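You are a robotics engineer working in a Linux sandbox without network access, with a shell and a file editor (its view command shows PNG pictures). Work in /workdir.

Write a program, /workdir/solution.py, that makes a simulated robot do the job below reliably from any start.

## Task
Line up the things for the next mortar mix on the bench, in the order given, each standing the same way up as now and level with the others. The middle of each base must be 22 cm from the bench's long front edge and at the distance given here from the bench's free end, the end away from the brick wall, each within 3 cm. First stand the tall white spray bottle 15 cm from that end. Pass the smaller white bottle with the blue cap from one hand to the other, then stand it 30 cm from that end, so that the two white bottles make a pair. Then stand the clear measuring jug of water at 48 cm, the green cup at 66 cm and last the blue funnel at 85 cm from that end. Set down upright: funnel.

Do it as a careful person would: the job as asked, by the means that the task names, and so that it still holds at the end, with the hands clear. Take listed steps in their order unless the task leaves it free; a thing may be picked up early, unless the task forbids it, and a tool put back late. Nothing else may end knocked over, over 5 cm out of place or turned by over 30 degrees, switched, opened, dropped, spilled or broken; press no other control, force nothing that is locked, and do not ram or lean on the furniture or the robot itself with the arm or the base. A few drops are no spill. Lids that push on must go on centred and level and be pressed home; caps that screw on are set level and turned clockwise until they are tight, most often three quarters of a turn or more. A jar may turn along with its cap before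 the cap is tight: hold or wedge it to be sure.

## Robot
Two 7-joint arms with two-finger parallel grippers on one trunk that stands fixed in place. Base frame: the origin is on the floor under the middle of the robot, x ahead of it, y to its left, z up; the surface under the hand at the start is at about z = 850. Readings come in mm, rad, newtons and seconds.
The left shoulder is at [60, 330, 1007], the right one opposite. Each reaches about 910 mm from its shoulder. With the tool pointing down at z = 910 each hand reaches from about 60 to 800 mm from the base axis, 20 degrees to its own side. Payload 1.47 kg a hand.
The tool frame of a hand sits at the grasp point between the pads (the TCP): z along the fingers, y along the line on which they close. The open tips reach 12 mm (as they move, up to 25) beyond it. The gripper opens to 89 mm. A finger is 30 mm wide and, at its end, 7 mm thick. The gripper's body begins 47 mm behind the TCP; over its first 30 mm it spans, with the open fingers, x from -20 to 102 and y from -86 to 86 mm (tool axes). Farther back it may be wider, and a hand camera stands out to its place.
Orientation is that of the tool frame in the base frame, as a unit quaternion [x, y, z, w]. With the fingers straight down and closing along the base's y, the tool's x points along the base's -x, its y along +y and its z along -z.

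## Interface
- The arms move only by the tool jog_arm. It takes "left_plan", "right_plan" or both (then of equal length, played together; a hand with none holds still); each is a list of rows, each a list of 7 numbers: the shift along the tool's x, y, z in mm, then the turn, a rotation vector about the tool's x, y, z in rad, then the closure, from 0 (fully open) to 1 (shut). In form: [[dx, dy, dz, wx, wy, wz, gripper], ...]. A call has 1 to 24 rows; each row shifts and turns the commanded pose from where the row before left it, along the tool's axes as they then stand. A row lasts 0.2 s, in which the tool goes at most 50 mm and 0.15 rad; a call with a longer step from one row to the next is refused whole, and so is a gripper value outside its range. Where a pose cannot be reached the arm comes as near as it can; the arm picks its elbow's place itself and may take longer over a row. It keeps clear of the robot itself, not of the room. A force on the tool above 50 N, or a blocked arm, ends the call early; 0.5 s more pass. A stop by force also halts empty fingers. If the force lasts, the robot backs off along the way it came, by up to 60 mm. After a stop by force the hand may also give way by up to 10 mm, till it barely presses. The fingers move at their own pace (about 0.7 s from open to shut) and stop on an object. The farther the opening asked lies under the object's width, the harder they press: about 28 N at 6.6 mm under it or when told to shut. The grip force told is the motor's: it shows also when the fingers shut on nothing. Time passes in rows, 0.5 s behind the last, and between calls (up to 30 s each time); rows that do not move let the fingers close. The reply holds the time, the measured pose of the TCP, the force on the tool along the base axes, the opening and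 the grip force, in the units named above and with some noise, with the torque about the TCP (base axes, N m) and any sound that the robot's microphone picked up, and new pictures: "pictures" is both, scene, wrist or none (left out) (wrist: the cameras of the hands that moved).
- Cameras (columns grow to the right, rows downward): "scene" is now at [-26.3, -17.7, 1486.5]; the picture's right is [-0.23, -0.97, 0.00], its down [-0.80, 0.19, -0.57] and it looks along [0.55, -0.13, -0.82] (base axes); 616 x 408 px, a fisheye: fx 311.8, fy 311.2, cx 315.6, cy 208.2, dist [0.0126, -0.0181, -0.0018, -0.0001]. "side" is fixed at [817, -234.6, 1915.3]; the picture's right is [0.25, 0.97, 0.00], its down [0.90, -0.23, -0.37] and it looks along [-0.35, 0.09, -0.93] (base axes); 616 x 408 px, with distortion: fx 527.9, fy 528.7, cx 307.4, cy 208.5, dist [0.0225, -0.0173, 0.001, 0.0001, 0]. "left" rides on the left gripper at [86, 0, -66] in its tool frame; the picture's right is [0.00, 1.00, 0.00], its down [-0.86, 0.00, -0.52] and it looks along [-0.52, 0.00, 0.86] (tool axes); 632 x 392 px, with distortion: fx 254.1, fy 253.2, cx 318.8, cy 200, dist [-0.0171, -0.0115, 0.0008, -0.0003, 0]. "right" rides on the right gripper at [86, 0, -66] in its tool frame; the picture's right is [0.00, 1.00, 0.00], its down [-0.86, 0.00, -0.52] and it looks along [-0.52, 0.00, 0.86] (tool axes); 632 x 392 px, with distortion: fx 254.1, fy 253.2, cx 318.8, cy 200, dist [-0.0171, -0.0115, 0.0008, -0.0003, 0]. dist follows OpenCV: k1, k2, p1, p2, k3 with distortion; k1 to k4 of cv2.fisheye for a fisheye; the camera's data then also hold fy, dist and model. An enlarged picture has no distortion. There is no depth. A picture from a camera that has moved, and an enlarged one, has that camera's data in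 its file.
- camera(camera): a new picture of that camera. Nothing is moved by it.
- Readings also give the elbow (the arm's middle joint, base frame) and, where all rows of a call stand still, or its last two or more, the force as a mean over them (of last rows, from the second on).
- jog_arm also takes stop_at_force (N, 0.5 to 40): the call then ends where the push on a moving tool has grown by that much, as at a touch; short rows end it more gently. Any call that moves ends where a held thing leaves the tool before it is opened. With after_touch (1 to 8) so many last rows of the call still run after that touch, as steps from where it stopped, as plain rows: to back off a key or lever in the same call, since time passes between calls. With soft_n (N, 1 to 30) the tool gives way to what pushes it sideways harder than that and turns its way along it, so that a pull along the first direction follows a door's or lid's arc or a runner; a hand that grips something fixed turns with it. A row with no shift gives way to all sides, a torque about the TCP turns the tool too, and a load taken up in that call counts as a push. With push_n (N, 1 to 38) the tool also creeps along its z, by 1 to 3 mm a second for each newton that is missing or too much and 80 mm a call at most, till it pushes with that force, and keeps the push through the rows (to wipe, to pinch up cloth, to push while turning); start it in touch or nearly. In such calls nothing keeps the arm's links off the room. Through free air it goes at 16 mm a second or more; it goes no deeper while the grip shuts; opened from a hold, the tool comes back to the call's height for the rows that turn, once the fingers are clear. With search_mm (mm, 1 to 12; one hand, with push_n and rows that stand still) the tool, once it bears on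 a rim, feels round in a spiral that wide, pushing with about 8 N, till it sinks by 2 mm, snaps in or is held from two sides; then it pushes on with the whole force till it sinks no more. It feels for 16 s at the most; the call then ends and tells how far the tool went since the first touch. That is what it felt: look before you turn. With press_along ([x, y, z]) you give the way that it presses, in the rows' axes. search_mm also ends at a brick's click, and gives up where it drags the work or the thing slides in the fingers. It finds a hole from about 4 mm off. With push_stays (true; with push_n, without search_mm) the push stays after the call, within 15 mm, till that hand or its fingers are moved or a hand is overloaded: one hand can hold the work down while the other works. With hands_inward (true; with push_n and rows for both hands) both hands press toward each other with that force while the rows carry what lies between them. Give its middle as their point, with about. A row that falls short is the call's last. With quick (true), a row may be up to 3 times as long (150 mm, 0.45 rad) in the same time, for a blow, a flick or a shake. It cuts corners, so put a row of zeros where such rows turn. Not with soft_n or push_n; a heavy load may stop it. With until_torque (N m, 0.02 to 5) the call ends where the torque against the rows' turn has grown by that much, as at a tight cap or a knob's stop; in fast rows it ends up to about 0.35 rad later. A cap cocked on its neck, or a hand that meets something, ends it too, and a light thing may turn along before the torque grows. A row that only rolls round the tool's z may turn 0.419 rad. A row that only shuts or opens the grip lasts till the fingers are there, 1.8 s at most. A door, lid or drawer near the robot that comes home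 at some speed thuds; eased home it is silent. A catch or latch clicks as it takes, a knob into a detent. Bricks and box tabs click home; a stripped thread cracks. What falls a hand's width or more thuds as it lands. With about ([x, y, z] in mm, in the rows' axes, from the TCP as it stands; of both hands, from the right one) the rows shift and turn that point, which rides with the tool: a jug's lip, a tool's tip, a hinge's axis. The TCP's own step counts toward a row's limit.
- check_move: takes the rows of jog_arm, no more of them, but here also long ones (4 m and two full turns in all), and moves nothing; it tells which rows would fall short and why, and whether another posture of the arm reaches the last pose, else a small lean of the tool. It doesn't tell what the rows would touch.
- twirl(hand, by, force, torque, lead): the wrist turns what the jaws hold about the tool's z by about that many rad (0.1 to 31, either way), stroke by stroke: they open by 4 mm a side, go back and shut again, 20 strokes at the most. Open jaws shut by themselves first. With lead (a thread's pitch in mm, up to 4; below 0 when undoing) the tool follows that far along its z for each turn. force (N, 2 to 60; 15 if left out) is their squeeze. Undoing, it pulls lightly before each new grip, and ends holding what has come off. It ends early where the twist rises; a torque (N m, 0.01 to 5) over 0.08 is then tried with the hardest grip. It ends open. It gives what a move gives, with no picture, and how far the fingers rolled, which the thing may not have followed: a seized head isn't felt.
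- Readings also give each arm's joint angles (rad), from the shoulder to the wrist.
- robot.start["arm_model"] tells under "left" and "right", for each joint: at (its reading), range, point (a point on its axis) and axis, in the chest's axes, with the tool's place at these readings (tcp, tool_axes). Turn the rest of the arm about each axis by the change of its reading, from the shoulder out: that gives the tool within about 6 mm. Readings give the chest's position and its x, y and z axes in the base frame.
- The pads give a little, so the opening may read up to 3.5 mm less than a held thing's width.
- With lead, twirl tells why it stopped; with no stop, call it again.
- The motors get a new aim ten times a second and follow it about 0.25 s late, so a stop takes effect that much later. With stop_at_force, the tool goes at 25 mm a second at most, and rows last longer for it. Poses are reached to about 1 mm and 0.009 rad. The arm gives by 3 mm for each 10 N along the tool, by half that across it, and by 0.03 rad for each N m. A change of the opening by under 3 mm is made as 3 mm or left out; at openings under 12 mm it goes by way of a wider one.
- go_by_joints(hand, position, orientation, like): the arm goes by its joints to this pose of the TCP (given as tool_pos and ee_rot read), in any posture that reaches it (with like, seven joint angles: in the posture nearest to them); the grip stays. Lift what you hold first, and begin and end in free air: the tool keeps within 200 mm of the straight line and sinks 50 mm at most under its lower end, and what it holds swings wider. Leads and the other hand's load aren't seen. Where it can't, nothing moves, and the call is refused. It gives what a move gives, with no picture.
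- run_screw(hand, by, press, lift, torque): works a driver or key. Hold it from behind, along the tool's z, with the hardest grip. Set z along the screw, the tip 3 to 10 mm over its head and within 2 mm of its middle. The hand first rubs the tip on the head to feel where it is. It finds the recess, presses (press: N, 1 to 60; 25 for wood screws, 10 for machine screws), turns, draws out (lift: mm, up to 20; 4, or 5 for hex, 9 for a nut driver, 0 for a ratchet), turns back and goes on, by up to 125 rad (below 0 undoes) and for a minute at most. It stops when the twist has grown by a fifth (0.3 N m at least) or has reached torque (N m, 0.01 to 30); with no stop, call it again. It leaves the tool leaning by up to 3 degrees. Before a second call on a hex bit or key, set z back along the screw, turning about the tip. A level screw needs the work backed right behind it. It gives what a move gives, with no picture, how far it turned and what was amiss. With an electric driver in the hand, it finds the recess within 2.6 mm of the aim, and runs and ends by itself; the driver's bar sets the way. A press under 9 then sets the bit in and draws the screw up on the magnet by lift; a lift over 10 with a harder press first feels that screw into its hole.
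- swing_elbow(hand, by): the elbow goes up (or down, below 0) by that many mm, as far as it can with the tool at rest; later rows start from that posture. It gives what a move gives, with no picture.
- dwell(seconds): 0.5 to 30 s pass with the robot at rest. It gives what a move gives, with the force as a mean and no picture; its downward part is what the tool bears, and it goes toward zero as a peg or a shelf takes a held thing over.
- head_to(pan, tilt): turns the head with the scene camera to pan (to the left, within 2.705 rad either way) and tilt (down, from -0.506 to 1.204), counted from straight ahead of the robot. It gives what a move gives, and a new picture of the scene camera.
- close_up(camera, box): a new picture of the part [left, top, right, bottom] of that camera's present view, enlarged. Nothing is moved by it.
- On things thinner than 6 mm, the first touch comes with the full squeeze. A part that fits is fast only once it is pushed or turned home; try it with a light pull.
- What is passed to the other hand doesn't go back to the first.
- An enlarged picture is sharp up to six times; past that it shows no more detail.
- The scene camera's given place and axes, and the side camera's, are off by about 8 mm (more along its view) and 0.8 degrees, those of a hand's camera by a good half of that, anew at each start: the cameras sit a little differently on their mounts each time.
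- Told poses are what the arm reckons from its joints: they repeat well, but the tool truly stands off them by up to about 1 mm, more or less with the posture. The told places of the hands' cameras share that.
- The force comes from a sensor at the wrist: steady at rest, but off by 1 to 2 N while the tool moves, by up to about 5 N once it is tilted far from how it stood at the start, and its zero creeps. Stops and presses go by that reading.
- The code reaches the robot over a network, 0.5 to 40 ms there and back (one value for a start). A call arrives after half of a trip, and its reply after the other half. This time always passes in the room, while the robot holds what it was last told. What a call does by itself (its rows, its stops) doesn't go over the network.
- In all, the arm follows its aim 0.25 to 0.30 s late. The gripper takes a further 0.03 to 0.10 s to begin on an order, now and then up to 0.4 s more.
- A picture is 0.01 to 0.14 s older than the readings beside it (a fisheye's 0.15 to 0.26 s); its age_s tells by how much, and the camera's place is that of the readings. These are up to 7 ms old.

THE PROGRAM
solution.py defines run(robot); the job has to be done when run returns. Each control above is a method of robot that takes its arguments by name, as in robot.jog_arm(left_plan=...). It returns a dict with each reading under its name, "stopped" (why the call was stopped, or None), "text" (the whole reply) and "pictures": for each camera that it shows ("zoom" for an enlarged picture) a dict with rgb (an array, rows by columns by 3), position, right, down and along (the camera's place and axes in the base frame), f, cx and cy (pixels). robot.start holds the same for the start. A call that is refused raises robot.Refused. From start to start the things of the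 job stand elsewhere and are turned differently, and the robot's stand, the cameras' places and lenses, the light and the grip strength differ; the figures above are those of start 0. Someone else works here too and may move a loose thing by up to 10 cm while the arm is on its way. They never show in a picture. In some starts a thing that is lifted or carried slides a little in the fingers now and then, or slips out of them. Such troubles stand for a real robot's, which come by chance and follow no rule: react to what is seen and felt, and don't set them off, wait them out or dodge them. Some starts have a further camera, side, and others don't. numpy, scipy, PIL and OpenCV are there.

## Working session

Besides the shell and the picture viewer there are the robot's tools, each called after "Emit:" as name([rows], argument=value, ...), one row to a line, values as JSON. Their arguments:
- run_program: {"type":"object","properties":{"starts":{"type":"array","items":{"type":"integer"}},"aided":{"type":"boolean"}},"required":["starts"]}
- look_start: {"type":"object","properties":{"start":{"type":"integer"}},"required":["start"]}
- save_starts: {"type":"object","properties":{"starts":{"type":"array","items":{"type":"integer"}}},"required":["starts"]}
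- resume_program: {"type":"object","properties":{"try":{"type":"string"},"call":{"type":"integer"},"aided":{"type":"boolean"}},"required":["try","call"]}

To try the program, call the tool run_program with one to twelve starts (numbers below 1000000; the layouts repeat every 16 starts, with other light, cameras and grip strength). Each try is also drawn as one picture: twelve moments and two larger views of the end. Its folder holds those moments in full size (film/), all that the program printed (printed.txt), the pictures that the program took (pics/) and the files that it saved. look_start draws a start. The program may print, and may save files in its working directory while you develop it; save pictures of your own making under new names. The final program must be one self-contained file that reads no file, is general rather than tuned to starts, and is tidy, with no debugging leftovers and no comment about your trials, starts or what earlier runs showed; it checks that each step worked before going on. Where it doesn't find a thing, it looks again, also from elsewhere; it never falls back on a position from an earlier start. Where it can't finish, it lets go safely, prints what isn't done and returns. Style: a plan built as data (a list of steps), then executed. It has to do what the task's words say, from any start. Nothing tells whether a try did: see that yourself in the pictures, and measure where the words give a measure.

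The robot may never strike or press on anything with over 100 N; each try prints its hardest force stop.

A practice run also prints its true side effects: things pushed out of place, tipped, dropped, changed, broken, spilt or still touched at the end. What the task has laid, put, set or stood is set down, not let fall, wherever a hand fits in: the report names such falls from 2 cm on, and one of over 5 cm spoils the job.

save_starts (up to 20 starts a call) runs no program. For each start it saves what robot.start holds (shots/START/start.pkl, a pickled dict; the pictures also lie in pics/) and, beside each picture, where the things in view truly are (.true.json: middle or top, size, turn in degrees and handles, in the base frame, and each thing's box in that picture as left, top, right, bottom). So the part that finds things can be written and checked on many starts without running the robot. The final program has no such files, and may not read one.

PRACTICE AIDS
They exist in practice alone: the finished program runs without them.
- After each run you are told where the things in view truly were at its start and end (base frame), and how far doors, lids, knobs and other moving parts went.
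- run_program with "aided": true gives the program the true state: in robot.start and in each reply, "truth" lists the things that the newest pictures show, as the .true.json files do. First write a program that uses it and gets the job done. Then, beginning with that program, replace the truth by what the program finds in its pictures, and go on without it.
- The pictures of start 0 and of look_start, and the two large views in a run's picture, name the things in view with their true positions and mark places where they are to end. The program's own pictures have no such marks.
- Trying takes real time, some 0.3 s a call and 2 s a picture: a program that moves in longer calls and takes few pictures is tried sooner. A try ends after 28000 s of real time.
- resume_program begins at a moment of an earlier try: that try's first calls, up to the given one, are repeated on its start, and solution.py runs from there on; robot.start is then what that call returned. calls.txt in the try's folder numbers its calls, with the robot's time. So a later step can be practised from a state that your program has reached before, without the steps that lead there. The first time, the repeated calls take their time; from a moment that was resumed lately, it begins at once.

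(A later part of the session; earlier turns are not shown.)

Emit:
run_program(starts=[19,46,38,20,31,25], aided=true)

```text
start 19: the program ran to its end; ended at 214 s after 172 calls; force stops 0; side effects: none; picture: runs/010_start19/film.png
truly, at the start (base frame, mm): spray bottle middle [384.0, 324.0, 985.0], turned -90.0 degrees; front of the bench top [490.0, -350.0, 850.0], turned -90.0 degrees; plasticiser bottle middle [437.0, -225.0, 932.0], turned 95.0 degrees; measuring jug middle [714.0, -117.0, 922.0], turned -90.0 degrees; mixing cup middle [544.0, -460.0, 893.0], turned -55.0 degrees; funnel middle [409.0, -70.0, 912.0], turned -86.0 degrees; bottle cap middle [437.0, -225.0, 1010.0], turned 95.0 degrees; spray bottle trigger middle [384.0, 360.0, 1075.0], turned to -0.0 degrees (shut 0.0, open 20.0); face brick middle [715.0, -350.0, 878.0], turned -94.0 degrees; mortared block middle [715.0, -605.0, 887.0], turned -88.0 degrees
truly, at the end (base frame, mm): spray bottle middle [581.0, 403.0, 985.0], turned -90.0 degrees; front of the bench top [490.0, -350.0, 850.0], turned -90.0 degrees; plasticiser bottle middle [580.0, 250.0, 932.0], turned 96.0 degrees; measuring jug middle [580.0, 56.0, 922.0], turned -91.0 degrees; mixing cup middle [580.0, -112.0, 893.0], turned -60.0 degrees; funnel middle [584.0, -310.0, 912.0], turned -86.0 degrees; spray bottle trigger middle [581.0, 440.0, 1075.0], turned to -0.0 degrees (shut 0.0, open 20.0); bottle cap middle [580.0, 250.0, 1010.0], turned 96.0 degrees
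truly, parts that move: spray bottle trigger turns from 0 (shut) to 20 (open) degrees: -0 at the start, -0 to -0 on the way, -0 at the end; bench scale tare button slides from 0 (shut) to 2 (open) mm: -0 at the start, -0 to -0 on the way, -0 at the end; power isolator turns from -90 (shut) to 0 (open) degrees: 0 at the start, 0 to 0 on the way, 0 at the end; belt direction switch turns from -40 (shut) to 40 (open) degrees: 40 at the start, 40 to 40 on the way, 40 at the end; start button slides from 0 (shut) to 5 (open) mm: -0 at the start, -0 to -0 on the way, -0 at the end; stop button slides from 0 (shut) to 5 (open) mm: -0 at the start, -0 to -0 on the way, -0 at the end; belt speed dial turns from -60 (shut) to 60 (open) degrees: 0 at the start, 0 to 0 on the way, 0 at the end; count reset button slides from 0 (shut) to 5 (open) mm: -0 at the start, -0 to -0 on the way, -0 at the end

start 46: the program ran to its end; ended at 248 s after 211 calls; force stops 0; side effects: none; picture: runs/010_start46/film.png
truly, at the start (base frame, mm): spray bottle middle [434.0, 153.0, 985.0], turned -90.0 degrees; front of the bench top [540.0, -400.0, 850.0], turned -90.0 degrees; plasticiser bottle middle [582.0, -246.0, 932.0], turned 95.0 degrees; measuring jug middle [840.0, -149.0, 922.0], turned -90.0 degrees; mixing cup middle [583.0, -443.0, 893.0], turned -51.0 degrees; funnel middle [490.0, -125.0, 912.0], turned -90.0 degrees; spray bottle trigger middle [434.0, 190.0, 1075.0], turned to -0.0 degrees (shut 0.0, open 20.0); bottle cap middle [582.0, -246.0, 1010.0], turned 95.0 degrees
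truly, at the end (base frame, mm): spray bottle middle [629.0, 352.0, 985.0], turned -90.0 degrees; front of the bench top [540.0, -400.0, 850.0], turned -90.0 degrees; plasticiser bottle middle [627.0, 200.0, 932.0], turned 96.0 degrees; measuring jug middle [622.0, 7.0, 922.0], turned -99.0 degrees; mixing cup middle [629.0, -161.0, 893.0], turned -55.0 degrees; funnel middle [631.0, -359.0, 912.0], turned -90.0 degrees; spray bottle trigger middle [629.0, 389.0, 1075.0], turned to -0.0 degrees (shut 0.0, open 20.0); bottle cap middle [627.0, 200.0, 1010.0], turned 96.0 degrees
truly, parts that move: spray bottle trigger turns from 0 (shut) to 20 (open) degrees: -0 at the start, -0 to -0 on the way, -0 at the end; bench scale tare button slides from 0 (shut) to 2 (open) mm: -0 at the start, -0 to -0 on the way, -0 at the end; belt direction switch turns from -40 (shut) to 40 (open) degrees: 40 at the start, 40 to 40 on the way, 40 at the end; power isolator turns from -90 (shut) to 0 (open) degrees: 0 at the start, 0 to 0 on the way, 0 at the end; belt speed dial turns from -60 (shut) to 60 (open) degrees: 0 at the start, 0 to 0 on the way, 0 at the end; stop button slides from 0 (shut) to 5 (open) mm: -0 at the start, -0 to -0 on the way, -0 at the end; start button slides from 0 (shut) to 5 (open) mm: -0 at the start, -0 to -0 on the way, -0 at the end; mortar pump slides from 0 (shut) to 35 (open) mm: -0 at the start, -0 to -0 on the way, -0 at the end

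start 38: the program ran to its end; ended at 289 s after 243 calls; force stops 0; side effects: none; picture: runs/010_start38/film.png
truly, at the start (base frame, mm): spray bottle middle [413.0, 160.0, 985.0], turned -90.0 degrees; front of the bench top [440.0, -350.0, 850.0], turned -90.0 degrees; plasticiser bottle middle [402.0, -371.0, 932.0], turned 8.0 degrees; measuring jug middle [604.0, -159.0, 922.0], turned -90.0 degrees; mixing cup middle [515.0, -386.0, 893.0], turned 85.0 degrees; funnel middle [390.0, -74.0, 912.0], turned -90.0 degrees; spray bottle trigger middle [413.0, 197.0, 1075.0], turned to -0.0 degrees (shut 0.0, open 20.0); bottle cap middle [402.0, -371.0, 1010.0], turned 8.0 degrees; bench scale tare button middle [716.0, 150.0, 914.0], slid to -0.0 (shut 0.0, open 2.0)
truly, at the end (base frame, mm): spray bottle middle [531.0, 402.0, 985.0], turned -90.0 degrees; front of the bench top [440.0, -350.0, 850.0], turned -90.0 degrees; plasticiser bottle middle [399.0, 40.0, 932.0], turned 15.0 degrees; measuring jug middle [604.0, -159.0, 922.0], turned -90.0 degrees; mixing cup middle [515.0, -386.0, 893.0], turned 85.0 degrees; funnel middle [390.0, -74.0, 912.0], turned -90.0 degrees; spray bottle trigger middle [531.0, 438.0, 1075.0], turned to -0.0 degrees (shut 0.0, open 20.0); bottle cap middle [399.0, 40.0, 1010.0], turned 15.0 degrees
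truly, parts that move: spray bottle trigger turns from 0 (shut) to 20 (open) degrees: -0 at the start, -0 to -0 on the way, -0 at the end; bench scale tare button slides from 0 (shut) to 2 (open) mm: -0 at the start, -0 to -0 on the way, -0 at the end; power isolator turns from -90 (shut) to 0 (open) degrees: 0 at the start, 0 to 0 on the way, 0 at the end; belt direction switch turns from -40 (shut) to 40 (open) degrees: 40 at the start, 40 to 40 on the way, 40 at the end; belt speed dial turns from -60 (shut) to 60 (open) degrees: 0 at the start, 0 to 0 on the way, 0 at the end; start button slides from 0 (shut) to 5 (open) mm: -0 at the start, -0 to -0 on the way, -0 at the end; stop button slides from 0 (shut) to 5 (open) mm: -0 at the start, -0 to -0 on the way, -0 at the end

start 20: the program ran to its end; ended at 222 s after 181 calls; force stops 0; side effects: none; picture: runs/010_start20/film.png
truly, at the start (base frame, mm): spray bottle middle [476.0, 199.0, 985.0], turned -90.0 degrees; front of the bench top [490.0, -350.0, 850.0], turned -90.0 degrees; plasticiser bottle middle [580.0, -337.0, 932.0], turned -120.0 degrees; measuring jug middle [708.0, -149.0, 922.0], turned -90.0 degrees; mixing cup middle [529.0, -477.0, 893.0], turned -126.0 degrees; funnel middle [440.0, -85.0, 912.0], turned -90.0 degrees; spray bottle trigger middle [476.0, 236.0, 1075.0], turned to -0.0 degrees (shut 0.0, open 20.0); bottle cap middle [580.0, -337.0, 1010.0], turned -120.0 degrees
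truly, at the end (base frame, mm): spray bottle middle [577.0, 401.0, 985.0], turned -90.0 degrees; front of the bench top [490.0, -350.0, 850.0], turned -90.0 degrees; plasticiser bottle middle [580.0, 250.0, 932.0], turned -120.0 degrees; measuring jug middle [576.0, 56.0, 922.0], turned -90.0 degrees; mixing cup middle [579.0, -113.0, 893.0], turned -125.0 degrees; funnel middle [581.0, -309.0, 912.0], turned -90.0 degrees; spray bottle trigger middle [577.0, 438.0, 1075.0], turned to -0.0 degrees (shut 0.0, open 20.0); bottle cap middle [580.0, 250.0, 1010.0], turned -120.0 degrees
truly, parts that move: spray bottle trigger turns from 0 (shut) to 20 (open) degrees: -0 at the start, -0 to -0 on the way, -0 at the end; bench scale tare button slides from 0 (shut) to 2 (open) mm: -0 at the start, -0 to -0 on the way, -0 at the end; belt speed dial turns from -60 (shut) to 60 (open) degrees: 0 at the start, 0 to 0 on the way, 0 at the end; agitator switch turns from -40 (shut) to 40 (open) degrees: -40 at the start, -40 to -40 on the way, -40 at the end; belt direction switch turns from -40 (shut) to 40 (open) degrees: 40 at the start, 40 to 40 on the way, 40 at the end; emergency stop slides from 0 (shut) to 8 (open) mm: 0 at the start, 0 to 0 on the way, 0 at the end; count reset button slides from 0 (shut) to 5 (open) mm: -0 at the start, -0 to -0 on the way, -0 at the end; power isolator turns from -90 (shut) to 0 (open) degrees: 0 at the start, 0 to 0 on the way, 0 at the end

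start 31: the program ran to its end; ended at 269 s after 233 calls; force stops 0; side effects: none; picture: runs/010_start31/film.png
truly, at the start (base frame, mm): spray bottle middle [496.0, 270.0, 985.0], turned -90.0 degrees; front of the bench top [490.0, -400.0, 850.0], turned -90.0 degrees; plasticiser bottle middle [426.0, -487.0, 932.0], turned 125.0 degrees; measuring jug middle [654.0, -221.0, 922.0], turned -90.0 degrees; mixing cup middle [442.0, -366.0, 893.0], turned 97.0 degrees; funnel middle [415.0, -172.0, 912.0], turned 89.0 degrees; bottle cap middle [426.0, -487.0, 1010.0], turned 125.0 degrees; spray bottle trigger middle [496.0, 307.0, 1075.0], turned to -0.0 degrees (shut 0.0, open 20.0)
truly, at the end (base frame, mm): spray bottle middle [580.0, 351.0, 985.0], turned -90.0 degrees; front of the bench top [490.0, -400.0, 850.0], turned -90.0 degrees; plasticiser bottle middle [580.0, 201.0, 932.0], turned 129.0 degrees; measuring jug middle [588.0, 7.0, 922.0], turned -54.0 degrees; mixing cup middle [578.0, -159.0, 893.0], turned 94.0 degrees; funnel middle [582.0, -338.0, 912.0], turned 88.0 degrees; spray bottle trigger middle [580.0, 388.0, 1075.0], turned to -0.0 degrees (shut 0.0, open 20.0); bottle cap middle [580.0, 201.0, 1010.0], turned 129.0 degrees
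truly, parts that move: spray bottle trigger turns from 0 (shut) to 20 (open) degrees: -0 at the start, -0 to -0 on the way, -0 at the end; bench scale tare button slides from 0 (shut) to 2 (open) mm: -0 at the start, -0 to -0 on the way, -0 at the end; agitator switch turns from -40 (shut) to 40 (open) degrees: -40 at the start, -40 to -40 on the way, -40 at the end; belt speed dial turns from -60 (shut) to 60 (open) degrees: 0 at the start, 0 to 0 on the way, 0 at the end; emergency stop slides from 0 (shut) to 8 (open) mm: 0 at the start, 0 to 0 on the way, 0 at the end; belt direction switch turns from -40 (shut) to 40 (open) degrees: 40 at the start, 40 to 40 on the way, 40 at the end; count reset button slides from 0 (shut) to 5 (open) mm: -0 at the start, -0 to -0 on the way, -0 at the end; power isolator turns from -90 (shut) to 0 (open) degrees: 0 at the start, 0 to 0 on the way, 0 at the end

start 25: the program ran to its end; ended at 216 s after 170 calls; force stops 0; side effects: none; picture: runs/010_start25/film.png
truly, at the start (base frame, mm): spray bottle middle [597.0, 134.0, 985.0], turned -90.0 degrees; front of the bench top [490.0, -350.0, 850.0], turned -90.0 degrees; plasticiser bottle middle [509.0, -262.0, 932.0], turned 54.0 degrees; measuring jug middle [639.0, -183.0, 922.0], turned -90.0 degrees; mixing cup middle [569.0, -453.0, 893.0], turned -18.0 degrees; funnel middle [408.0, 5.0, 912.0], turned 94.0 degrees; spray bottle trigger middle [597.0, 171.0, 1075.0], turned to -0.0 degrees (shut 0.0, open 20.0); bottle cap middle [509.0, -262.0, 1010.0], turned 54.0 degrees
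truly, at the end (base frame, mm): spray bottle middle [577.0, 401.0, 985.0], turned -90.0 degrees; front of the bench top [490.0, -350.0, 850.0], turned -90.0 degrees; plasticiser bottle middle [578.0, 250.0, 932.0], turned 54.0 degrees; measuring jug middle [576.0, 55.0, 922.0], turned -92.0 degrees; mixing cup middle [577.0, -110.0, 893.0], turned -21.0 degrees; funnel middle [579.0, -288.0, 912.0], turned 95.0 degrees; spray bottle trigger middle [577.0, 438.0, 1075.0], turned to -0.0 degrees (shut 0.0, open 20.0); bottle cap middle [578.0, 250.0, 1010.0], turned 54.0 degrees
truly, parts that move: spray bottle trigger turns from 0 (shut) to 20 (open) degrees: -0 at the start, -0 to -0 on the way, -0 at the end; bench scale tare button slides from 0 (shut) to 2 (open) mm: -0 at the start, -0 to -0 on the way, -0 at the end; belt direction switch turns from -40 (shut) to 40 (open) degrees: 40 at the start, 40 to 40 on the way, 40 at the end; belt speed dial turns from -60 (shut) to 60 (open) degrees: 0 at the start, 0 to 0 on the way, 0 at the end; power isolator turns from -90 (shut) to 0 (open) degrees: 0 at the start, 0 to 0 on the way, 0 at the end; agitator switch turns from -40 (shut) to 40 (open) degrees: -40 at the start, -40 to -40 on the way, -40 at the end; emergency stop slides from 0 (shut) to 8 (open) mm: 0 at the start, 0 to 0 on the way, 0 at the end; count reset button slides from 0 (shut) to 5 (open) mm: -0 at the start, -0 to -0 on the way, -0 at the end
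```

```bash
cd /workdir; grep -v "^    \. " runs/010_start38/log.txt | cut -c1-190 | head -120
```

```text
untwist left [ 330.  421. 1230.] [ 0.6 -0.6 -0.7  1.7  0.   1.9 -1.5]
untwist right [ 329. -420. 1230.] [ 0.6 -0.6 -0.7  1.7 -0.   1.9 -1.5]
tour (0, 0, 0) {'cup', 'spray bottle', 'jug', 'funnel', 'small bottle'}
calibrate 3612
clearness 0.44
bench (array([1., 1., 0.]), np.float64(0.0))
   found spray bottle 0.74 seen 4.1 err [3. 1. 0.] 0
   found small bottle 0.77 seen 3.8 err [2. 0. 0.] 0
   found jug 0.66 seen 6.1 err [ 1. -0.  0.] 0
   found funnel 0.71 seen 4.4 err [2. 0. 0.] 0
   found cup 0.72 seen 4.8 err [2. 0. 0.] 0
== spray bottle call 26 t 31.3
   take left az -90 cost 0.0 [  0.   0. 258.] at [416. 158. 850.]
     see 31 spray bottle left fit 0.81 seen 0.7 shift 3 err [-0.  2.  0.] 0
     see 34 spray bottle left fit 0.73 seen 0.7 shift 2 err [-0.  4.  0.] 0
   gripped 35 24.0 28.1 [0.0, 0.1, -0.5] [ 1.1 -0.3 -0.5  1.9 -0.2  1.5 -1. ]
      * truth spray bottle trigger moved [ 0.  0. 29.] tilt 0 z None t 66.8
   route room 113 corners 1
      * truth spray bottle trigger moved [43. 86.  1.] tilt 0 z None t 68.7
      * truth spray bottle trigger moved [41. 87.  0.] tilt 0 z None t 70.2
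      * truth spray bottle trigger moved [33. 69. -1.] tilt 0 z None t 71.7
      * truth spray bottle moved [  0.   0. -29.] tilt 0 z [850.0, 1120.0] t 73.8
      * truth spray bottle trigger moved [  1.  -1. -29.] tilt 0 z None t 73.8
   let go 43 left [ 531.  400. 1109.] [0.3, -0.1, -6.0] 24.0
     see 46 spray bottle left fit 0.81 seen 0.7 shift 1 err [1. 2. 0.] 0
== small bottle call 48 t 76.2
   meeting [381. 101. 850.] 15 -165
   take right az 15 cost 0.0 [  0.   0. 163.] at [ 404. -371.  850.]
     see 56 small bottle right fit 0.64 seen 0.9 shift 4 err [-1. -2.  0.] 0
     see 59 small bottle right fit 0.74 seen 0.9 shift 0 err [-1. -2.  0.] 0
   gripped 60 37.2 27.6 [-0.2, 0.2, 0.0] [ 0.5 -0.5 -0.5  2.3 -0.3  1.3 -0.1]
      * truth bottle cap moved [ 0.  0. 40.] tilt 0 z [1042.0, 1058.0] t 93.9
   route room 24 corners 9
      * truth bottle cap moved [ 8. 77.  0.] tilt 0 z [1042.0, 1058.0] t 95.8
      * truth bottle cap moved [44. 88.  1.] tilt 0 z [1043.0, 1059.0] t 97.3
      * truth bottle cap moved [25. 73. -1.] tilt 1 z [1042.0, 1058.0] t 98.8
      * truth bottle cap moved [33. 83. -1.] tilt 0 z [1041.0, 1057.0] t 100.4
      * truth bottle cap moved [-9. 60.  2.] tilt 0 z [1042.0, 1059.0] t 101.9
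      * truth bottle cap moved [-60.  59.  -2.] tilt 0 z [1041.0, 1057.0] t 103.4
      * truth bottle cap moved [-62.  34.   1.] tilt 0 z [1041.0, 1058.0] t 105.0
   take left az -165 cost 0.0 [-4. -1. 92.] at [381. 102. 891.]
small bottle: the left hand has no free way
      * truth small bottle moved [  0.   1. -39.] tilt 0 z [850.0, 1015.0] t 110.1
      * truth bottle cap moved [  1.   1. -40.] tilt 0 z [1002.0, 1018.0] t 110.1
   let go 73 right [ 381.  101. 1015.] [0.1, -0.1, -2.4] 37.2
     see 76 small bottle right fit 0.78 seen 0.9 shift 2 err [-1. -2.  0.] 0
== small bottle call 77 t 112.3
   meeting [381. 101. 850.] 15 -165
   take right az 15 cost 0.0 [  0.   0. 163.] at [382. 100. 850.]
     see 82 small bottle right fit 0.77 seen 0.9 shift 1 err [ 0. -1.  0.] 0
     see 85 small bottle right fit 0.77 seen 0.9 shift 1 err [-1. -2.  0.] 0
   gripped 86 36.8 28.1 [-0.4, 0.3, 2.5] [ 0.9  0.2  0.   1.7 -0.   1.3  0.7]
      * truth bottle cap moved [ 0.  0. 40.] tilt 0 z [1042.0, 1058.0] t 124.7
   route room 75 corners 1
   take left az -165 cost 0.0 [-4. -1. 92.] at [381. 101. 891.]
small bottle: the left hand has no free way
      * truth small bottle moved [  0.   1. -39.] tilt 0 z [850.0, 1015.0] t 129.2
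      * truth bottle cap moved [  0.   1. -40.] tilt 0 z [1002.0, 1018.0] t 129.2
   let go 91 right [ 381.  101. 1014.] [0.0, -0.5, -2.3] 36.8
     see 94 small bottle right fit 0.77 seen 0.9 shift 2 err [-0. -2.  0.] 0
== small bottle call 95 t 131.5
   meeting [381. 101. 850.] 15 -165
   take right az 15 cost 0.0 [  0.   0. 163.] at [381.  99. 850.]
     see 100 small bottle right fit 0.75 seen 0.9 shift 0 err [-0. -2.  0.] 0
     see 103 small bottle right fit 0.75 seen 0.9 shift 0 err [-0. -2.  0.] 0
   gripped 104 36.8 27.8 [0.0, -0.9, 2.3] [ 0.9  0.2  0.   1.7 -0.   1.3  0.7]
      * truth bottle cap moved [-1. -1. 39.] tilt 0 z [1041.0, 1057.0] t 142.9
   route room 73 corners 1
   take left az -165 cost 0.0 [-4. -1. 92.] at [382. 101. 890.]
small bottle: the left hand has no free way
      * truth small bottle moved [  0.   0. -38.] tilt 0 z [850.0, 1015.0] t 147.8
      * truth bottle cap moved [  0.   1. -39.] tilt 0 z [1002.0, 1018.0] t 147.8
   let go 109 right [ 381.  101. 1014.] [0.0, -0.1, -2.5] 36.8
     see 112 small bottle right fit 0.77 seen 0.9 shift 2 err [-0. -2.  0.] 0
== small bottle call 113 t 150.0
   meeting [381. 101. 850.] 15 -165
   take right az 15 cost 0.0 [  0.   0. 163.] at [381.  99. 850.]
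     see 118 small bottle right fit 0.79 seen 0.9 shift 0 err [-0. -2.  0.] 0
     see 121 small bottle right fit 0.74 seen 0.9 shift 0 err [-0. -2.  0.] 0
   gripped 122 36.8 27.4 [0.2, -0.4, 2.6] [ 0.9  0.2  0.1  1.7 -0.   1.3  0.7]
      * truth bottle cap moved [ 0.  0. 39.] tilt 0 z [1041.0, 1057.0] t 163.0
   route room 71 corners 1
      * truth bottle cap moved [0. 3. 0.] tilt 0 z [1041.0, 1057.0] t 164.1
   take left az -164 cost 0.0 [-4. -1. 92.] at [381. 102. 890.]
small bottle: the left hand has no free way
      * truth small bottle moved [  0.   0. -39.] tilt 0 z [850.0, 1015.0] t 167.7
      * truth bottle cap moved [  0.   0. -39.] tilt 0 z [1002.0, 1018.0] t 167.7
   let go 127 right [ 381.  102. 1014.] [0.1, 0.0, -2.4] 36.8
     see 130 small bottle right fit 0.79 seen 0.9 shift 1 err [-1. -1.  0.] 0
== small bottle call 131 t 169.9
   meeting [381. 101. 850.] 16 -164
   take right az 16 cost 0.0 [  0.   0. 163.] at [381. 101. 850.]
     see 136 small bottle right fit 0.75 seen 0.9 shift 1 err [-2. -2.  0.] 0
     see 139 small bottle right fit 0.77 seen 0.9 shift 0 err [-2. -2.  0.] 0
   gripped 140 36.8 27.8 [0.5, 1.0, 2.6] [ 0.9  0.2  0.1  1.7 -0.   1.3  0.7]
      * truth bottle cap moved [ 1.  0. 39.] tilt 0 z [1041.0, 1057.0] t 182.2
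   route room 73 corners 1
   take left az -165 cost 0.0 [-4. -1. 92.] at [381. 101. 889.]
small bottle: the left hand has no free way
      * truth small bottle moved [  0.   0. -38.] tilt 0 z [850.0, 1015.0] t 186.6
      * truth bottle cap moved [  0.   0. -39.] tilt 0 z [1002.0, 1018.0] t 186.6
   let go 145 right [ 381.  101. 1014.] [0.1, -0.3, -2.2] 36.8
     see 148 small bottle right fit 0.77 seen 0.9 shift 1 err [-1. -1.  0.] 0
== small bottle call 149 t 188.9
   meeting [381. 101. 850.] 15 -165
   take right az 15 cost 0.0 [  0.   0. 163.] at [382. 100. 850.]
     see 154 small bottle right fit 0.75 seen 0.9 shift 0 err [-1. -1.  0.] 0
     see 157 small bottle right fit 0.77 seen 0.9 shift 1 err [-1. -2.  0.] 0
   gripped 158 36.8 27.7 [-0.6, -0.5, 1.5] [ 0.8  0.2  0.1  1.7 -0.   1.3  0.7]
      * truth bottle cap moved [ 1.  0. 40.] tilt 0 z [1042.0, 1058.0] t 200.6
   route room 73 corners 1
   take left az -165 cost 0.0 [-4. -1. 92.] at [381. 101. 890.]
small bottle: the left hand has no free way
      * truth small bottle moved [  0.   1. -38.] tilt 0 z [850.0, 1015.0] t 205.1
      * truth bottle cap moved [  0.   1. -39.] tilt 0 z [1002.0, 1018.0] t 205.1
   let go 163 right [ 382.  101. 1014.] [0.2, -0.2, -2.1] 36.8
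     see 166 small bottle right fit 0.76 seen 0.9 shift 2 err [-1. -2.  0.] 0
== small bottle call 167 t 207.3
   meeting [381. 101. 850.] 15 -165
   take right az 15 cost 0.0 [  0.   0. 163.] at [383. 100. 850.]
```

```bash
cd /workdir; sed -n '/== jug/,/== cup/p' runs/010_start31/log.txt | cut -c1-170; tail -1 runs/010_start31/log.txt
```

```text
== jug call 119 t 156.4
   take right az 63 cost 0.0 [-50.  26. 123.] at [ 656. -207.  850.]
     see 126 jug right fit 0.57 seen 1.0 shift 0 err [ 2. -0.  0.] 0
     see 129 jug right fit 0.57 seen 0.8 shift 1 err [ 3. -0.  0.] 0
   gripped 130 5.3 27.1 [0.6, 0.3, -0.2] [ 2.5 -0.6 -2.   1.6 -0.6  1.3 -0.4]
    . 131 t 174.3 right [ 608. -179. 1003.] F [0.1, -0.3, -4.7] gap 5.3 27.4 in-hand err [-1.  1. -3.]
   route room 55 corners 5
    . 134 t 176.3 right [ 547. -139. 1002.] F [0.0, 0.5, -4.8] gap 5.3 27.1 in-hand err [-3. -0. -6.]
    . 135 t 178.0 right [ 548.  -45. 1002.] F [0.1, -0.3, -4.7] gap 5.3 27.2 in-hand err [-3. -0. -6.]
    . 136 t 179.6 right [ 538.   31. 1003.] F [0.4, -0.3, -3.8] gap 5.3 27.6 in-hand err [-2.  1. -7.]
    . 137 t 180.5 right [ 532.   50. 1002.] F [0.3, 0.1, -4.7] gap 5.3 27.4 in-hand err [-1.  0. -6.]
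      * truth jug moved [  0.   0. -25.] tilt 1 z [849.0, 997.0] t 182.4
   let go 138 right [533.  50. 977.] [0.3, -0.3, -3.1] 5.3
     see 142 jug right fit 0.59 seen 1.7 shift 1 err [2. 1. 0.] 1
== cup call 144 t 184.6
== jug call 167 t 207.0
   take left az -57 cost 0.0 [-47. -31. 123.] at [533.  -4. 850.]
     see 174 jug left fit 0.58 seen 0.9 shift 1 err [0. 0. 0.] -1
     see 177 jug left fit 0.60 seen 0.7 shift 1 err [1. 1. 0.] -1
   gripped 178 5.9 27.7 [1.0, -0.4, -0.6] [ 0.7  0.3  0.1  1.7 -0.1  1.2 -0.2]
    . 179 t 223.3 left [ 485.  -35. 1004.] F [0.2, -0.6, -5.5] gap 5.9 27.4 in-hand err [-2. -2. -3.]
   route room 16 corners 4
    . 182 t 225.2 left [ 525.  -12. 1003.] F [-0.1, -0.3, -5.1] gap 5.9 27.5 in-hand err [-1. -2. -6.]
    . 183 t 226.1 left [ 535.  -10. 1003.] F [0.4, -0.8, -5.4] gap 5.9 27.8 in-hand err [-1. -2. -7.]
      * truth jug moved [  0.   0. -24.] tilt 1 z [849.0, 997.0] t 228.0
   let go 184 left [535. -10. 979.] [0.5, -0.7, -4.7] 5.9
     see 187 jug left fit 0.62 seen 0.9 shift 3 err [ 1. -0.  0.] 0
== funnel call 189 t 230.3
   take right az 42 cost 0.0 [  0.   0. 102.] at [ 416. -182.  850.]
     see 196 funnel right fit 0.78 seen 0.8 shift 1 err [ 1. -1.  0.] -2
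     see 199 funnel right fit 0.70 seen 0.8 shift 1 err [ 0. -1.  0.] -2
   gripped 200 18.2 27.9 [0.4, -0.3, 0.0] [ 1.8 -0.9 -1.2  2.3 -0.8  1.4  0.3]
    . 201 t 245.2 right [ 416. -183.  982.] F [0.5, -0.4, -0.4] gap 18.2 27.8 in-hand err [ 0.  1. -1.]
   route room 40 corners 3
    . 205 t 247.2 right [ 456. -253.  982.] F [0.6, -0.1, 0.0] gap 15.5 27.5 in-hand err [ -1.   0. -30.]
funnel: the funnel slipped in the right hand
   let go 206 right [ 456. -253.  982.] [0.1, -0.3, 0.0] 15.5
     see 209 funnel right fit 0.77 seen 0.7 shift 1 err [ 2. -0.  0.] -1
== funnel call 211 t 250.6
   take right az 42 cost 0.0 [  0.   0. 102.] at [ 457. -253.  850.]
     see 215 funnel right fit 0.79 seen 0.8 shift 0 err [ 2. -0.  0.] -1
     see 218 funnel right fit 0.73 seen 0.8 shift 1 err [ 1. -1.  0.] -1
   gripped 219 18.2 27.7 [0.2, -0.3, -0.2] [ 1.7 -1.  -1.2  2.2 -0.9  1.5  0.2]
    . 220 t 258.5 right [ 457. -253.  982.] F [0.2, -0.3, -0.8] gap 18.2 27.9 in-hand err [-0. -0. -0.]
   route room 39 corners 2
    . 224 t 260.4 right [ 523. -320.  982.] F [0.3, -0.3, -0.9] gap 18.2 27.7 in-hand err [-1. -0. -0.]
    . 225 t 261.9 right [ 581. -350.  983.] F [0.2, -0.2, -0.7] gap 18.2 28.4 in-hand err [-0.  0. -1.]
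      * truth funnel moved [  0.   1. -29.] tilt 0 z [850.0, 975.0] t 264.2
   let go 226 right [ 581. -349.  952.] [0.1, -0.5, 0.1] 18.2
     see 229 funnel right fit 0.78 seen 0.8 shift 1 err [ 0. -1.  0.] -1
Done: stand the spray bottle
Done: pass the small bottle
Done: stand the jug
Done: stand the cup
Done: stand the funnel
END spray bottle [ 0. -2.  0.] tilt 0
END small bottle [0. 1. 0.] tilt 0
END jug [-1. -1.  0.] tilt 0
END cup [-2.  1.  0.] tilt 0
END funnel [2. 2. 0.] tilt 0
sim 268.9 real 740 cpu 46 {'head_to': (1, 5), 'jog_arm': (117, 471), 'go_by_joints': (2, 12), 'check_move': (39, 59), 'camera': (48, 76), 'close_up': (26, 52)}
sim 268.9 real 740 cpu 46 {'head_to': (1, 5), 'jog_arm': (117, 471), 'go_by_joints': (2, 12), 'check_move': (39, 59), 'camera': (48, 76), 'close_up': (26, 52)}
```

```bash
cd /workdir; sed -n '/== cup/,/== jug call 167/p' runs/010_start31/log.txt | cut -c1-170; for s in 19 46 20 25; do echo "--- $s"; grep -v "^    \. \|trigger\|bottle cap\|route room\|let go\|gripped\|^Done" runs/010_start$s/log.txt | awk '!/see .* (left|right) fit 0\.[5-9].*err \[ ?-?[0-3]\. +-?[0-3]\./' | cut -c1-150 | grep -v "moved \[ *-\?[0-2]\. *-\?[0-2]\. *-[23]"| grep -v "found\|untwist\|tour (0\|END\|^=="; done
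```

```text
== cup call 144 t 184.6
   take right az 105 cost 0.0 [-46. -12.  66.] at [ 443. -367.  850.]
      * truth jug moved [-38. -24.   0.] tilt 0 z [850.0, 995.0] t 189.5
     see 148 cup right fit 0.68 seen 0.9 shift 1 err [ 2. -1.  0.] 0
     see 152 cup right fit 0.53 seen 1.6 shift 1 err [ 2. -2.  0.] 0
      * truth cup moved [ 0. -3.  2.] tilt 0 z [851.0, 938.0] t 194.9
   gripped 153 5.3 26.5 [-0.8, -0.3, 3.5] [ 1.4 -1.7 -1.1  2.5 -1.3  1.8 -1. ]
    . 154 t 196.2 right [ 398. -380.  945.] F [0.4, -0.3, -0.8] gap 4.3 26.5 in-hand err [-1. -1. -0.]
     see 156 jug scene fit 0.62 seen 1.0 shift 54 err [1. 1. 0.] -1
   route room 14 corners 4
    . 158 t 198.8 right [ 458. -320.  945.] F [0.2, -0.4, -0.7] gap 4.3 26.5 in-hand err [-2. -1.  0.]
    . 159 t 200.3 right [ 513. -253.  945.] F [0.1, -0.2, -0.9] gap 4.3 25.8 in-hand err [-2. -1. -1.]
    . 160 t 201.9 right [ 536. -172.  945.] F [0.6, -0.2, -0.9] gap 4.3 25.6 in-hand err [-2. -1. -1.]
    . 161 t 202.6 right [ 534. -171.  946.] F [0.3, -0.3, -0.8] gap 4.3 26.1 in-hand err [-2. -2. -1.]
      * truth cup moved [  1.   1. -27.] tilt 0 z [853.0, 939.0] t 204.8
   let go 162 right [ 535. -170.  918.] [0.9, -0.2, -0.2] 4.3
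      * truth cup moved [-1.  0. -3.] tilt 0 z [850.0, 936.0] t 205.9
     see 165 cup right fit 0.66 seen 0.9 shift 2 err [ 2. -1.  0.] 0
== jug call 167 t 207.0
--- 19
calibrate 3639
clearness 0.36
bench (array([ 1., -1.,  0.]), np.float64(0.0))
   take left az -90 cost 0.0 [  0.   0. 258.] at [387. 321. 850.]
   meeting [471.  49. 850.] 0 180
   take right az 0 cost 0.0 [  0.   0. 163.] at [ 438. -225.  850.]
   take left az 180 cost 0.0 [-4.  0. 92.] at [472.  50. 890.]
     see 79 small bottle left fit 0.37 seen 1.0 shift 4 err [5. 1. 1.] 0
   take right az 45 cost 0.6 [-40.  40. 123.] at [ 713. -103.  850.]
   take right az 105 cost 0.0 [-46. -12.  66.] at [ 544. -461.  850.]
      * truth cup moved [ 1. -5.  1.] tilt 0 z [851.0, 938.0] t 174.6
   take right az 33 cost 0.0 [  0.   0. 102.] at [409. -60. 850.]
sim 213.9 real 575 cpu 40 {'head_to': (1, 6), 'jog_arm': (88, 347), 'go_by_joints': (2, 8), 'check_move': (28, 54), 'camera': (34, 59), 'close_up': (1
--- 46
calibrate 3697
clearness 0.45
bench (array([-2.3,  0.1,  0. ]), np.float64(0.15))
   take left az -90 cost 0.8999999999999999 [  0.   0. 258.] at [436. 151. 850.]
   meeting [479.  50. 850.] 0 180
   take right az 0 cost 0.0 [  0.   0. 163.] at [ 584. -249.  850.]
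   take left az -180 cost 0.0 [-4. -0. 92.] at [477.  51. 889.]
     see 85 spray bottle scene fit 0.41 seen 0.9 shift 2 err [2. 1. 0.] -0
     see 97 spray bottle scene fit 0.32 seen 0.6 shift 3 err [ 2. -0.  0.] -0
   take right az 46 cost 1.68 [-40.  40. 123.] at [ 844. -136.  850.]
      * truth jug moved [-3. -2.  1.] tilt 0 z [850.0, 996.0] t 152.6
jug: the right hand has no proper hold of the jug
   take right az 46 cost 1.68 [-40.  40. 123.] at [ 840. -138.  850.]
      * truth jug moved [-3.  0.  1.] tilt 0 z [850.0, 996.0] t 161.9
jug: the right hand has no proper hold of the jug
   take right az 46 cost 1.68 [-40.  40. 123.] at [ 839. -140.  850.]
      * truth jug moved [-3. -3.  1.] tilt 0 z [850.0, 996.0] t 171.7
jug: the right hand has no proper hold of the jug
   take right az 37 cost 1.68 [-33.  46. 123.] at [ 837. -140.  850.]
   take right az -45 cost 0.0 [-34. -34.  66.] at [ 585. -447.  850.]
      * truth funnel moved [45. 31.  0.] tilt 0 z [850.0, 975.0] t 203.0
     see 169 cup right fit 0.45 seen 1.7 shift 1 err [ 0. -1.  0.] 0
     see 174 funnel scene fit 0.70 seen 0.8 shift 55 err [ 2. -2.  0.] -3
   take right az -3 cost 0.8 [  0.   0. 102.] at [537. -86. 850.]
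sim 248.2 real 604 cpu 40 {'head_to': (1, 4), 'jog_arm': (107, 386), 'go_by_joints': (2, 7), 'check_move': (34, 50), 'camera': (43, 71), 'close_up': (
--- 20
calibrate 3779
clearness 0.52
bench (array([-3.9, -1.1,  0. ]), np.float64(0.3))
   take left az -90 cost 0.0 [  0.   0. 258.] at [476. 197. 850.]
   meeting [429.  49. 850.] 0 180
   take right az 0 cost 0.0 [  0.   0. 163.] at [ 579. -336.  850.]
   take left az -180 cost 0.0 [-4. -0. 92.] at [430.  49. 890.]
     see 98 spray bottle scene fit 0.38 seen 0.7 shift 2 err [-1. -1.  0.] 0
   take right az 90 cost 0.0 [-56.   0. 123.] at [ 707. -134.  850.]
jug: the jug is not where it was
   take right az 108 cost 0.0 [-54. -17. 123.] at [ 707. -134.  850.]
   take right az -45 cost 0.0 [-34. -34.  66.] at [ 529. -476.  850.]
      * truth cup moved [-3. -2.  2.] tilt 0 z [851.0, 938.0] t 182.9
   take right az 45 cost 0.0 [  0.   0. 102.] at [440. -75. 850.]
sim 222.1 real 597 cpu 42 {'head_to': (1, 5), 'jog_arm': (91, 358), 'go_by_joints': (2, 8), 'check_move': (30, 56), 'camera': (36, 65), 'close_up': (2
--- 25
calibrate 3706
clearness 0.51
bench (array([-2.4, -0.1,  0. ]), np.float64(0.15))
   take left az -90 cost 0.6 [  0.   0. 258.] at [599. 132. 850.]
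   meeting [469. 150. 850.] 15 -165
   take right az 15 cost 0.8 [  0.   0. 163.] at [ 510. -264.  850.]
     see 62 spray bottle scene fit 0.69 seen 0.9 shift 11 err [10.  6.  0.] 0
   take left az -165 cost 0.0 [-4. -1. 92.] at [468. 152. 890.]
     see 75 small bottle left fit 0.48 seen 1.4 shift 1 err [1. 1. 3.] 0
   take right az 105 cost 0.0 [-55. -15. 123.] at [ 640. -168.  850.]
     see 110 spray bottle scene fit 0.69 seen 0.9 shift 11 err [10.  6.  0.] 0
     see 120 spray bottle scene fit 0.68 seen 0.9 shift 11 err [10.  6.  0.] 0
   take right az 120 cost 0.0 [-41. -24.  66.] at [ 570. -455.  850.]
     see 129 cup right fit 0.49 seen 1.6 shift 1 err [ 1. -1.  0.] 0
      * truth cup moved [ 1. -3.  1.] tilt 0 z [851.0, 938.0] t 175.5
     see 132 spray bottle scene fit 0.69 seen 0.9 shift 11 err [10.  6.  0.] 0
     see 144 spray bottle scene fit 0.69 seen 0.9 shift 11 err [10.  6.  0.] 0
   take right az 51 cost 0.0 [  0.   0. 102.] at [410.  -5. 850.]
sim 215.4 real 585 cpu 40 {'head_to': (1, 6), 'jog_arm': (88, 359), 'go_by_joints': (2, 7), 'check_move': (28, 53), 'camera': (34, 61), 'close_up': (1
```

```bash
cd /workdir; sed -n '138,149p' runs/010_start31/calls.txt | cut -c1-400; echo; tail -25 runs/009_start56/solution.py; cat runs/009_start56/printed.txt | cut -c1-200 | tail -30; echo; sed -n '/== jug/,/== cup/p' runs/010_start46/log.txt | cut -c1-170 | head -50
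```

```text
138 182.4 s jog_arm
139 183.5 s jog_arm
140 184.6 s jog_arm
141 184.6 s camera
142 184.8 s close_up
143 184.9 s camera
144 185.1 s close_up
145 185.9 s check_move
146 186.0 s check_move
147 189.5 s jog_arm
148 189.5 s camera
149 190.3 s jog_arm

    if pic.get('model')=='fisheye':
        r=np.hypot(x,y)+1e-9; t=np.arctan2(r,z); t2=t*t
        s=t*(1+t2*(k[0]+t2*(k[1]+t2*(k[2]+t2*k[3]))))/r
        u,v=x*s,y*s
    else:
        u,v=x/z,y/z
        if k is not None:
            r2=u*u+v*v; s=1+r2*(k[0]+r2*(k[1]+r2*k[4]))
            u,v=u*s+2*k[2]*u*v+k[3]*(r2+2*u*u), v*s+k[2]*(r2+2*v*v)+2*k[3]*u*v
    return np.stack([pic['cx']+pic['f']*u,pic['cy']+pic.get('fy',pic['f'])*v],-1)
def run(robot):
    b=B(robot); b.grip['right']=1.0
    def st(tag,r):
        t=b.truth['mixing cup']; l=b.last
        print(tag,l['time'],l['right_tool_pos'],l['right_wrist_force'],l['right_finger_gap'],l['right_gripper_force'],t['foot_top_z'],t['tilt'],(r['stopped'] or '')[30:85])
    for i in range(4): st('dwell',b.note(robot.dwell(seconds=0.5)))
    p,R=b.pose('right')
    st('up',b.go('right',(p+[0,0,8],None)))
    for i in range(2): st('dwell',b.note(robot.dwell(seconds=0.5)))
    for k in range(3):
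        for i in range(4):
            p,R=b.pose('right'); st('down',b.go('right',(p+[0,0,-2.5],None)))
            if b.last['right_wrist_force'][2]>2: break
        st('open',b.hand('right',0.5)); st('shut',b.hand('right',1.0 if k!=1 else 0.98))
        p,R=b.pose('right'); st('up',b.go('right',(p+[0,0,8],None)))
dwell 146.0 [498.7, -242.4, 916.9] [0.7, -0.2, -0.8] 4.4 25.8 [851.0, 938.0] 0 e on the tool passed its limit at 50 N (the readings ar
dwell 147.1 [499.1, -242.1, 917.7] [0.2, 0.4, 0.4] 4.4 26.0 [853.0, 939.0] 0 
dwell 148.1 [498.4, -242.6, 917.0] [0.9, 0.0, -0.3] 4.1 26.4 [851.0, 938.0] 1 
dwell 149.1 [498.6, -242.6, 917.3] [0.7, -0.2, -0.5] 4.1 25.3 [851.0, 938.0] 1 
up 149.9 [498.3, -242.6, 925.4] [0.4, -0.4, -0.1] 4.1 25.8 [859.0, 947.0] 1 
dwell 150.9 [498.2, -242.6, 925.3] [0.3, -0.3, -0.3] 4.1 26.3 [859.0, 946.0] 1 
dwell 152.0 [498.2, -242.6, 925.3] [0.4, -0.3, -0.1] 4.1 26.0 [859.0, 946.0] 1 
down 152.7 [498.0, -242.7, 922.8] [0.6, -0.1, -0.3] 4.1 25.7 [857.0, 944.0] 1 
down 153.5 [498.2, -242.7, 920.6] [0.6, -0.4, -0.1] 4.1 25.7 [854.0, 942.0] 1 
down 154.2 [498.6, -242.9, 917.5] [0.6, -0.5, 0.1] 4.1 25.6 [851.0, 939.0] 1 
down 155.0 [499.4, -242.5, 917.1] [1.5, 0.9, 2.2] 4.4 26.3 [853.0, 939.0] 0 
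open 157.1 [499.0, -243.2, 915.7] [0.6, -0.1, 0.6] 43.9 0.2 [850.0, 936.0] 0 
shut 158.3 [498.9, -243.2, 916.7] [-1.3, -1.6, 3.5] 4.8 27.0 [851.0, 937.0] 0 
up 159.0 [498.5, -242.7, 923.0] [0.7, -0.3, -0.2] 4.4 26.5 [856.0, 943.0] 1 
down 159.8 [498.7, -242.7, 920.7] [0.7, 0.0, -0.5] 4.1 25.9 [853.0, 941.0] 1 
down 160.5 [498.3, -242.5, 918.2] [0.5, -0.4, -0.3] 4.1 25.7 [852.0, 938.0] 0 
down 161.3 [498.2, -242.4, 917.3] [0.3, -0.3, 0.4] 4.4 25.9 [852.0, 938.0] 0 
down 162.0 [499.3, -242.7, 915.5] [-0.6, -1.6, 6.2] 4.8 26.4 [850.0, 938.0] 1 
open 164.0 [499.2, -242.6, 915.8] [0.7, -0.1, 0.5] 43.9 0.0 [850.0, 936.0] 0 
shut 165.2 [499.1, -242.8, 915.9] [0.3, -1.1, 1.0] 5.4 10.7 [850.0, 936.0] 0 
up 165.9 [498.6, -241.9, 920.8] [0.3, -0.4, -0.3] 5.1 10.6 [853.0, 941.0] 1 
down 166.7 [498.8, -242.0, 918.8] [0.6, -0.2, 0.0] 4.8 10.1 [851.0, 938.0] 1 
down 167.4 [499.3, -242.4, 916.6] [-0.6, -1.1, 2.2] 5.1 9.7 [851.0, 937.0] 0 
open 168.6 [498.9, -242.3, 915.8] [0.3, -0.5, 0.4] 43.9 0.0 [850.0, 936.0] 0 
shut 169.7 [498.9, -242.0, 917.0] [-1.5, -1.5, 3.7] 4.8 26.3 [851.0, 937.0] 0 
up 170.4 [498.6, -242.2, 923.0] [0.4, -0.4, -0.2] 4.1 25.8 [856.0, 943.0] 1 

== jug call 98 t 136.6
   take right az 46 cost 1.68 [-40.  40. 123.] at [ 844. -136.  850.]
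     see 105 jug right fit 0.55 seen 0.9 shift 3 err [ 1. -2.  0.] 0
     see 108 jug right fit 0.71 seen 0.5 shift 1 err [ 0. -3.  0.] 0
      * truth jug moved [-3. -2.  1.] tilt 0 z [850.0, 996.0] t 152.6
   let go 109 right [802. -97. 973.] [1.5, -0.4, 1.0] 9.1
jug: the right hand has no proper hold of the jug
== jug call 113 t 154.9
   take right az 46 cost 1.68 [-40.  40. 123.] at [ 840. -138.  850.]
     see 118 jug right fit 0.57 seen 1.7 shift 1 err [ 1. -1.  0.] 3
     see 121 jug right fit 0.67 seen 0.5 shift 2 err [ 1. -3.  0.] 3
      * truth jug moved [-3.  0.  1.] tilt 0 z [850.0, 996.0] t 161.9
   let go 122 right [799. -98. 974.] [1.5, -0.4, 1.8] 9.1
jug: the right hand has no proper hold of the jug
== jug call 126 t 164.3
   take right az 46 cost 1.68 [-40.  40. 123.] at [ 839. -140.  850.]
     see 131 jug right fit 0.60 seen 1.7 shift 1 err [ 1. -2.  0.] -2
     see 134 jug right fit 0.73 seen 0.5 shift 1 err [ 0. -3.  0.] -5
      * truth jug moved [-3. -3.  1.] tilt 0 z [850.0, 996.0] t 171.7
   let go 135 right [803. -95. 973.] [1.0, -0.2, 0.8] 9.1
jug: the right hand has no proper hold of the jug
== jug call 139 t 174.1
   take right az 37 cost 1.68 [-33.  46. 123.] at [ 837. -140.  850.]
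     see 143 jug right fit 0.61 seen 0.9 shift 1 err [ 3. -2.  0.] -2
     see 146 jug right fit 0.72 seen 0.6 shift 1 err [ 2. -3.  0.] -2
   gripped 147 8.9 21.0 [0.5, -0.3, 0.8] [ 2.8 -0.9 -2.2  1.3 -0.8  0.5  0. ]
    . 148 t 183.1 right [ 805.  -96. 1003.] F [0.1, -0.3, -4.1] gap 8.9 21.0 in-hand err [-5.  0. -1.]
   route room 46 corners 5
    . 151 t 185.7 right [ 717.  -96. 1004.] F [-0.1, -0.1, -3.9] gap 8.9 20.7 in-hand err [-4.  0. -1.]
    . 152 t 187.2 right [ 638.  -83. 1002.] F [-0.3, 0.1, -3.9] gap 8.9 21.2 in-hand err [-5.  0. -2.]
    . 153 t 188.7 right [ 614.  -24. 1004.] F [0.1, -0.1, -3.8] gap 8.9 21.0 in-hand err [-5.  1. -1.]
    . 154 t 191.0 right [ 601.   53. 1004.] F [-0.1, 0.0, -3.8] gap 8.9 21.4 in-hand err [-4. -0. -1.]
    . 155 t 192.0 right [ 595.   67. 1003.] F [0.0, 0.1, -3.8] gap 8.9 20.8 in-hand err [-5.  0. -2.]
      * truth jug moved [  0.   0. -30.] tilt 1 z [850.0, 996.0] t 194.3
   let go 156 right [595.  67. 974.] [-0.2, 0.2, -1.6] 8.9
     see 159 jug right fit 0.65 seen 0.9 shift 4 err [ 1. -2.  0.] -0
== cup call 161 t 196.7
```

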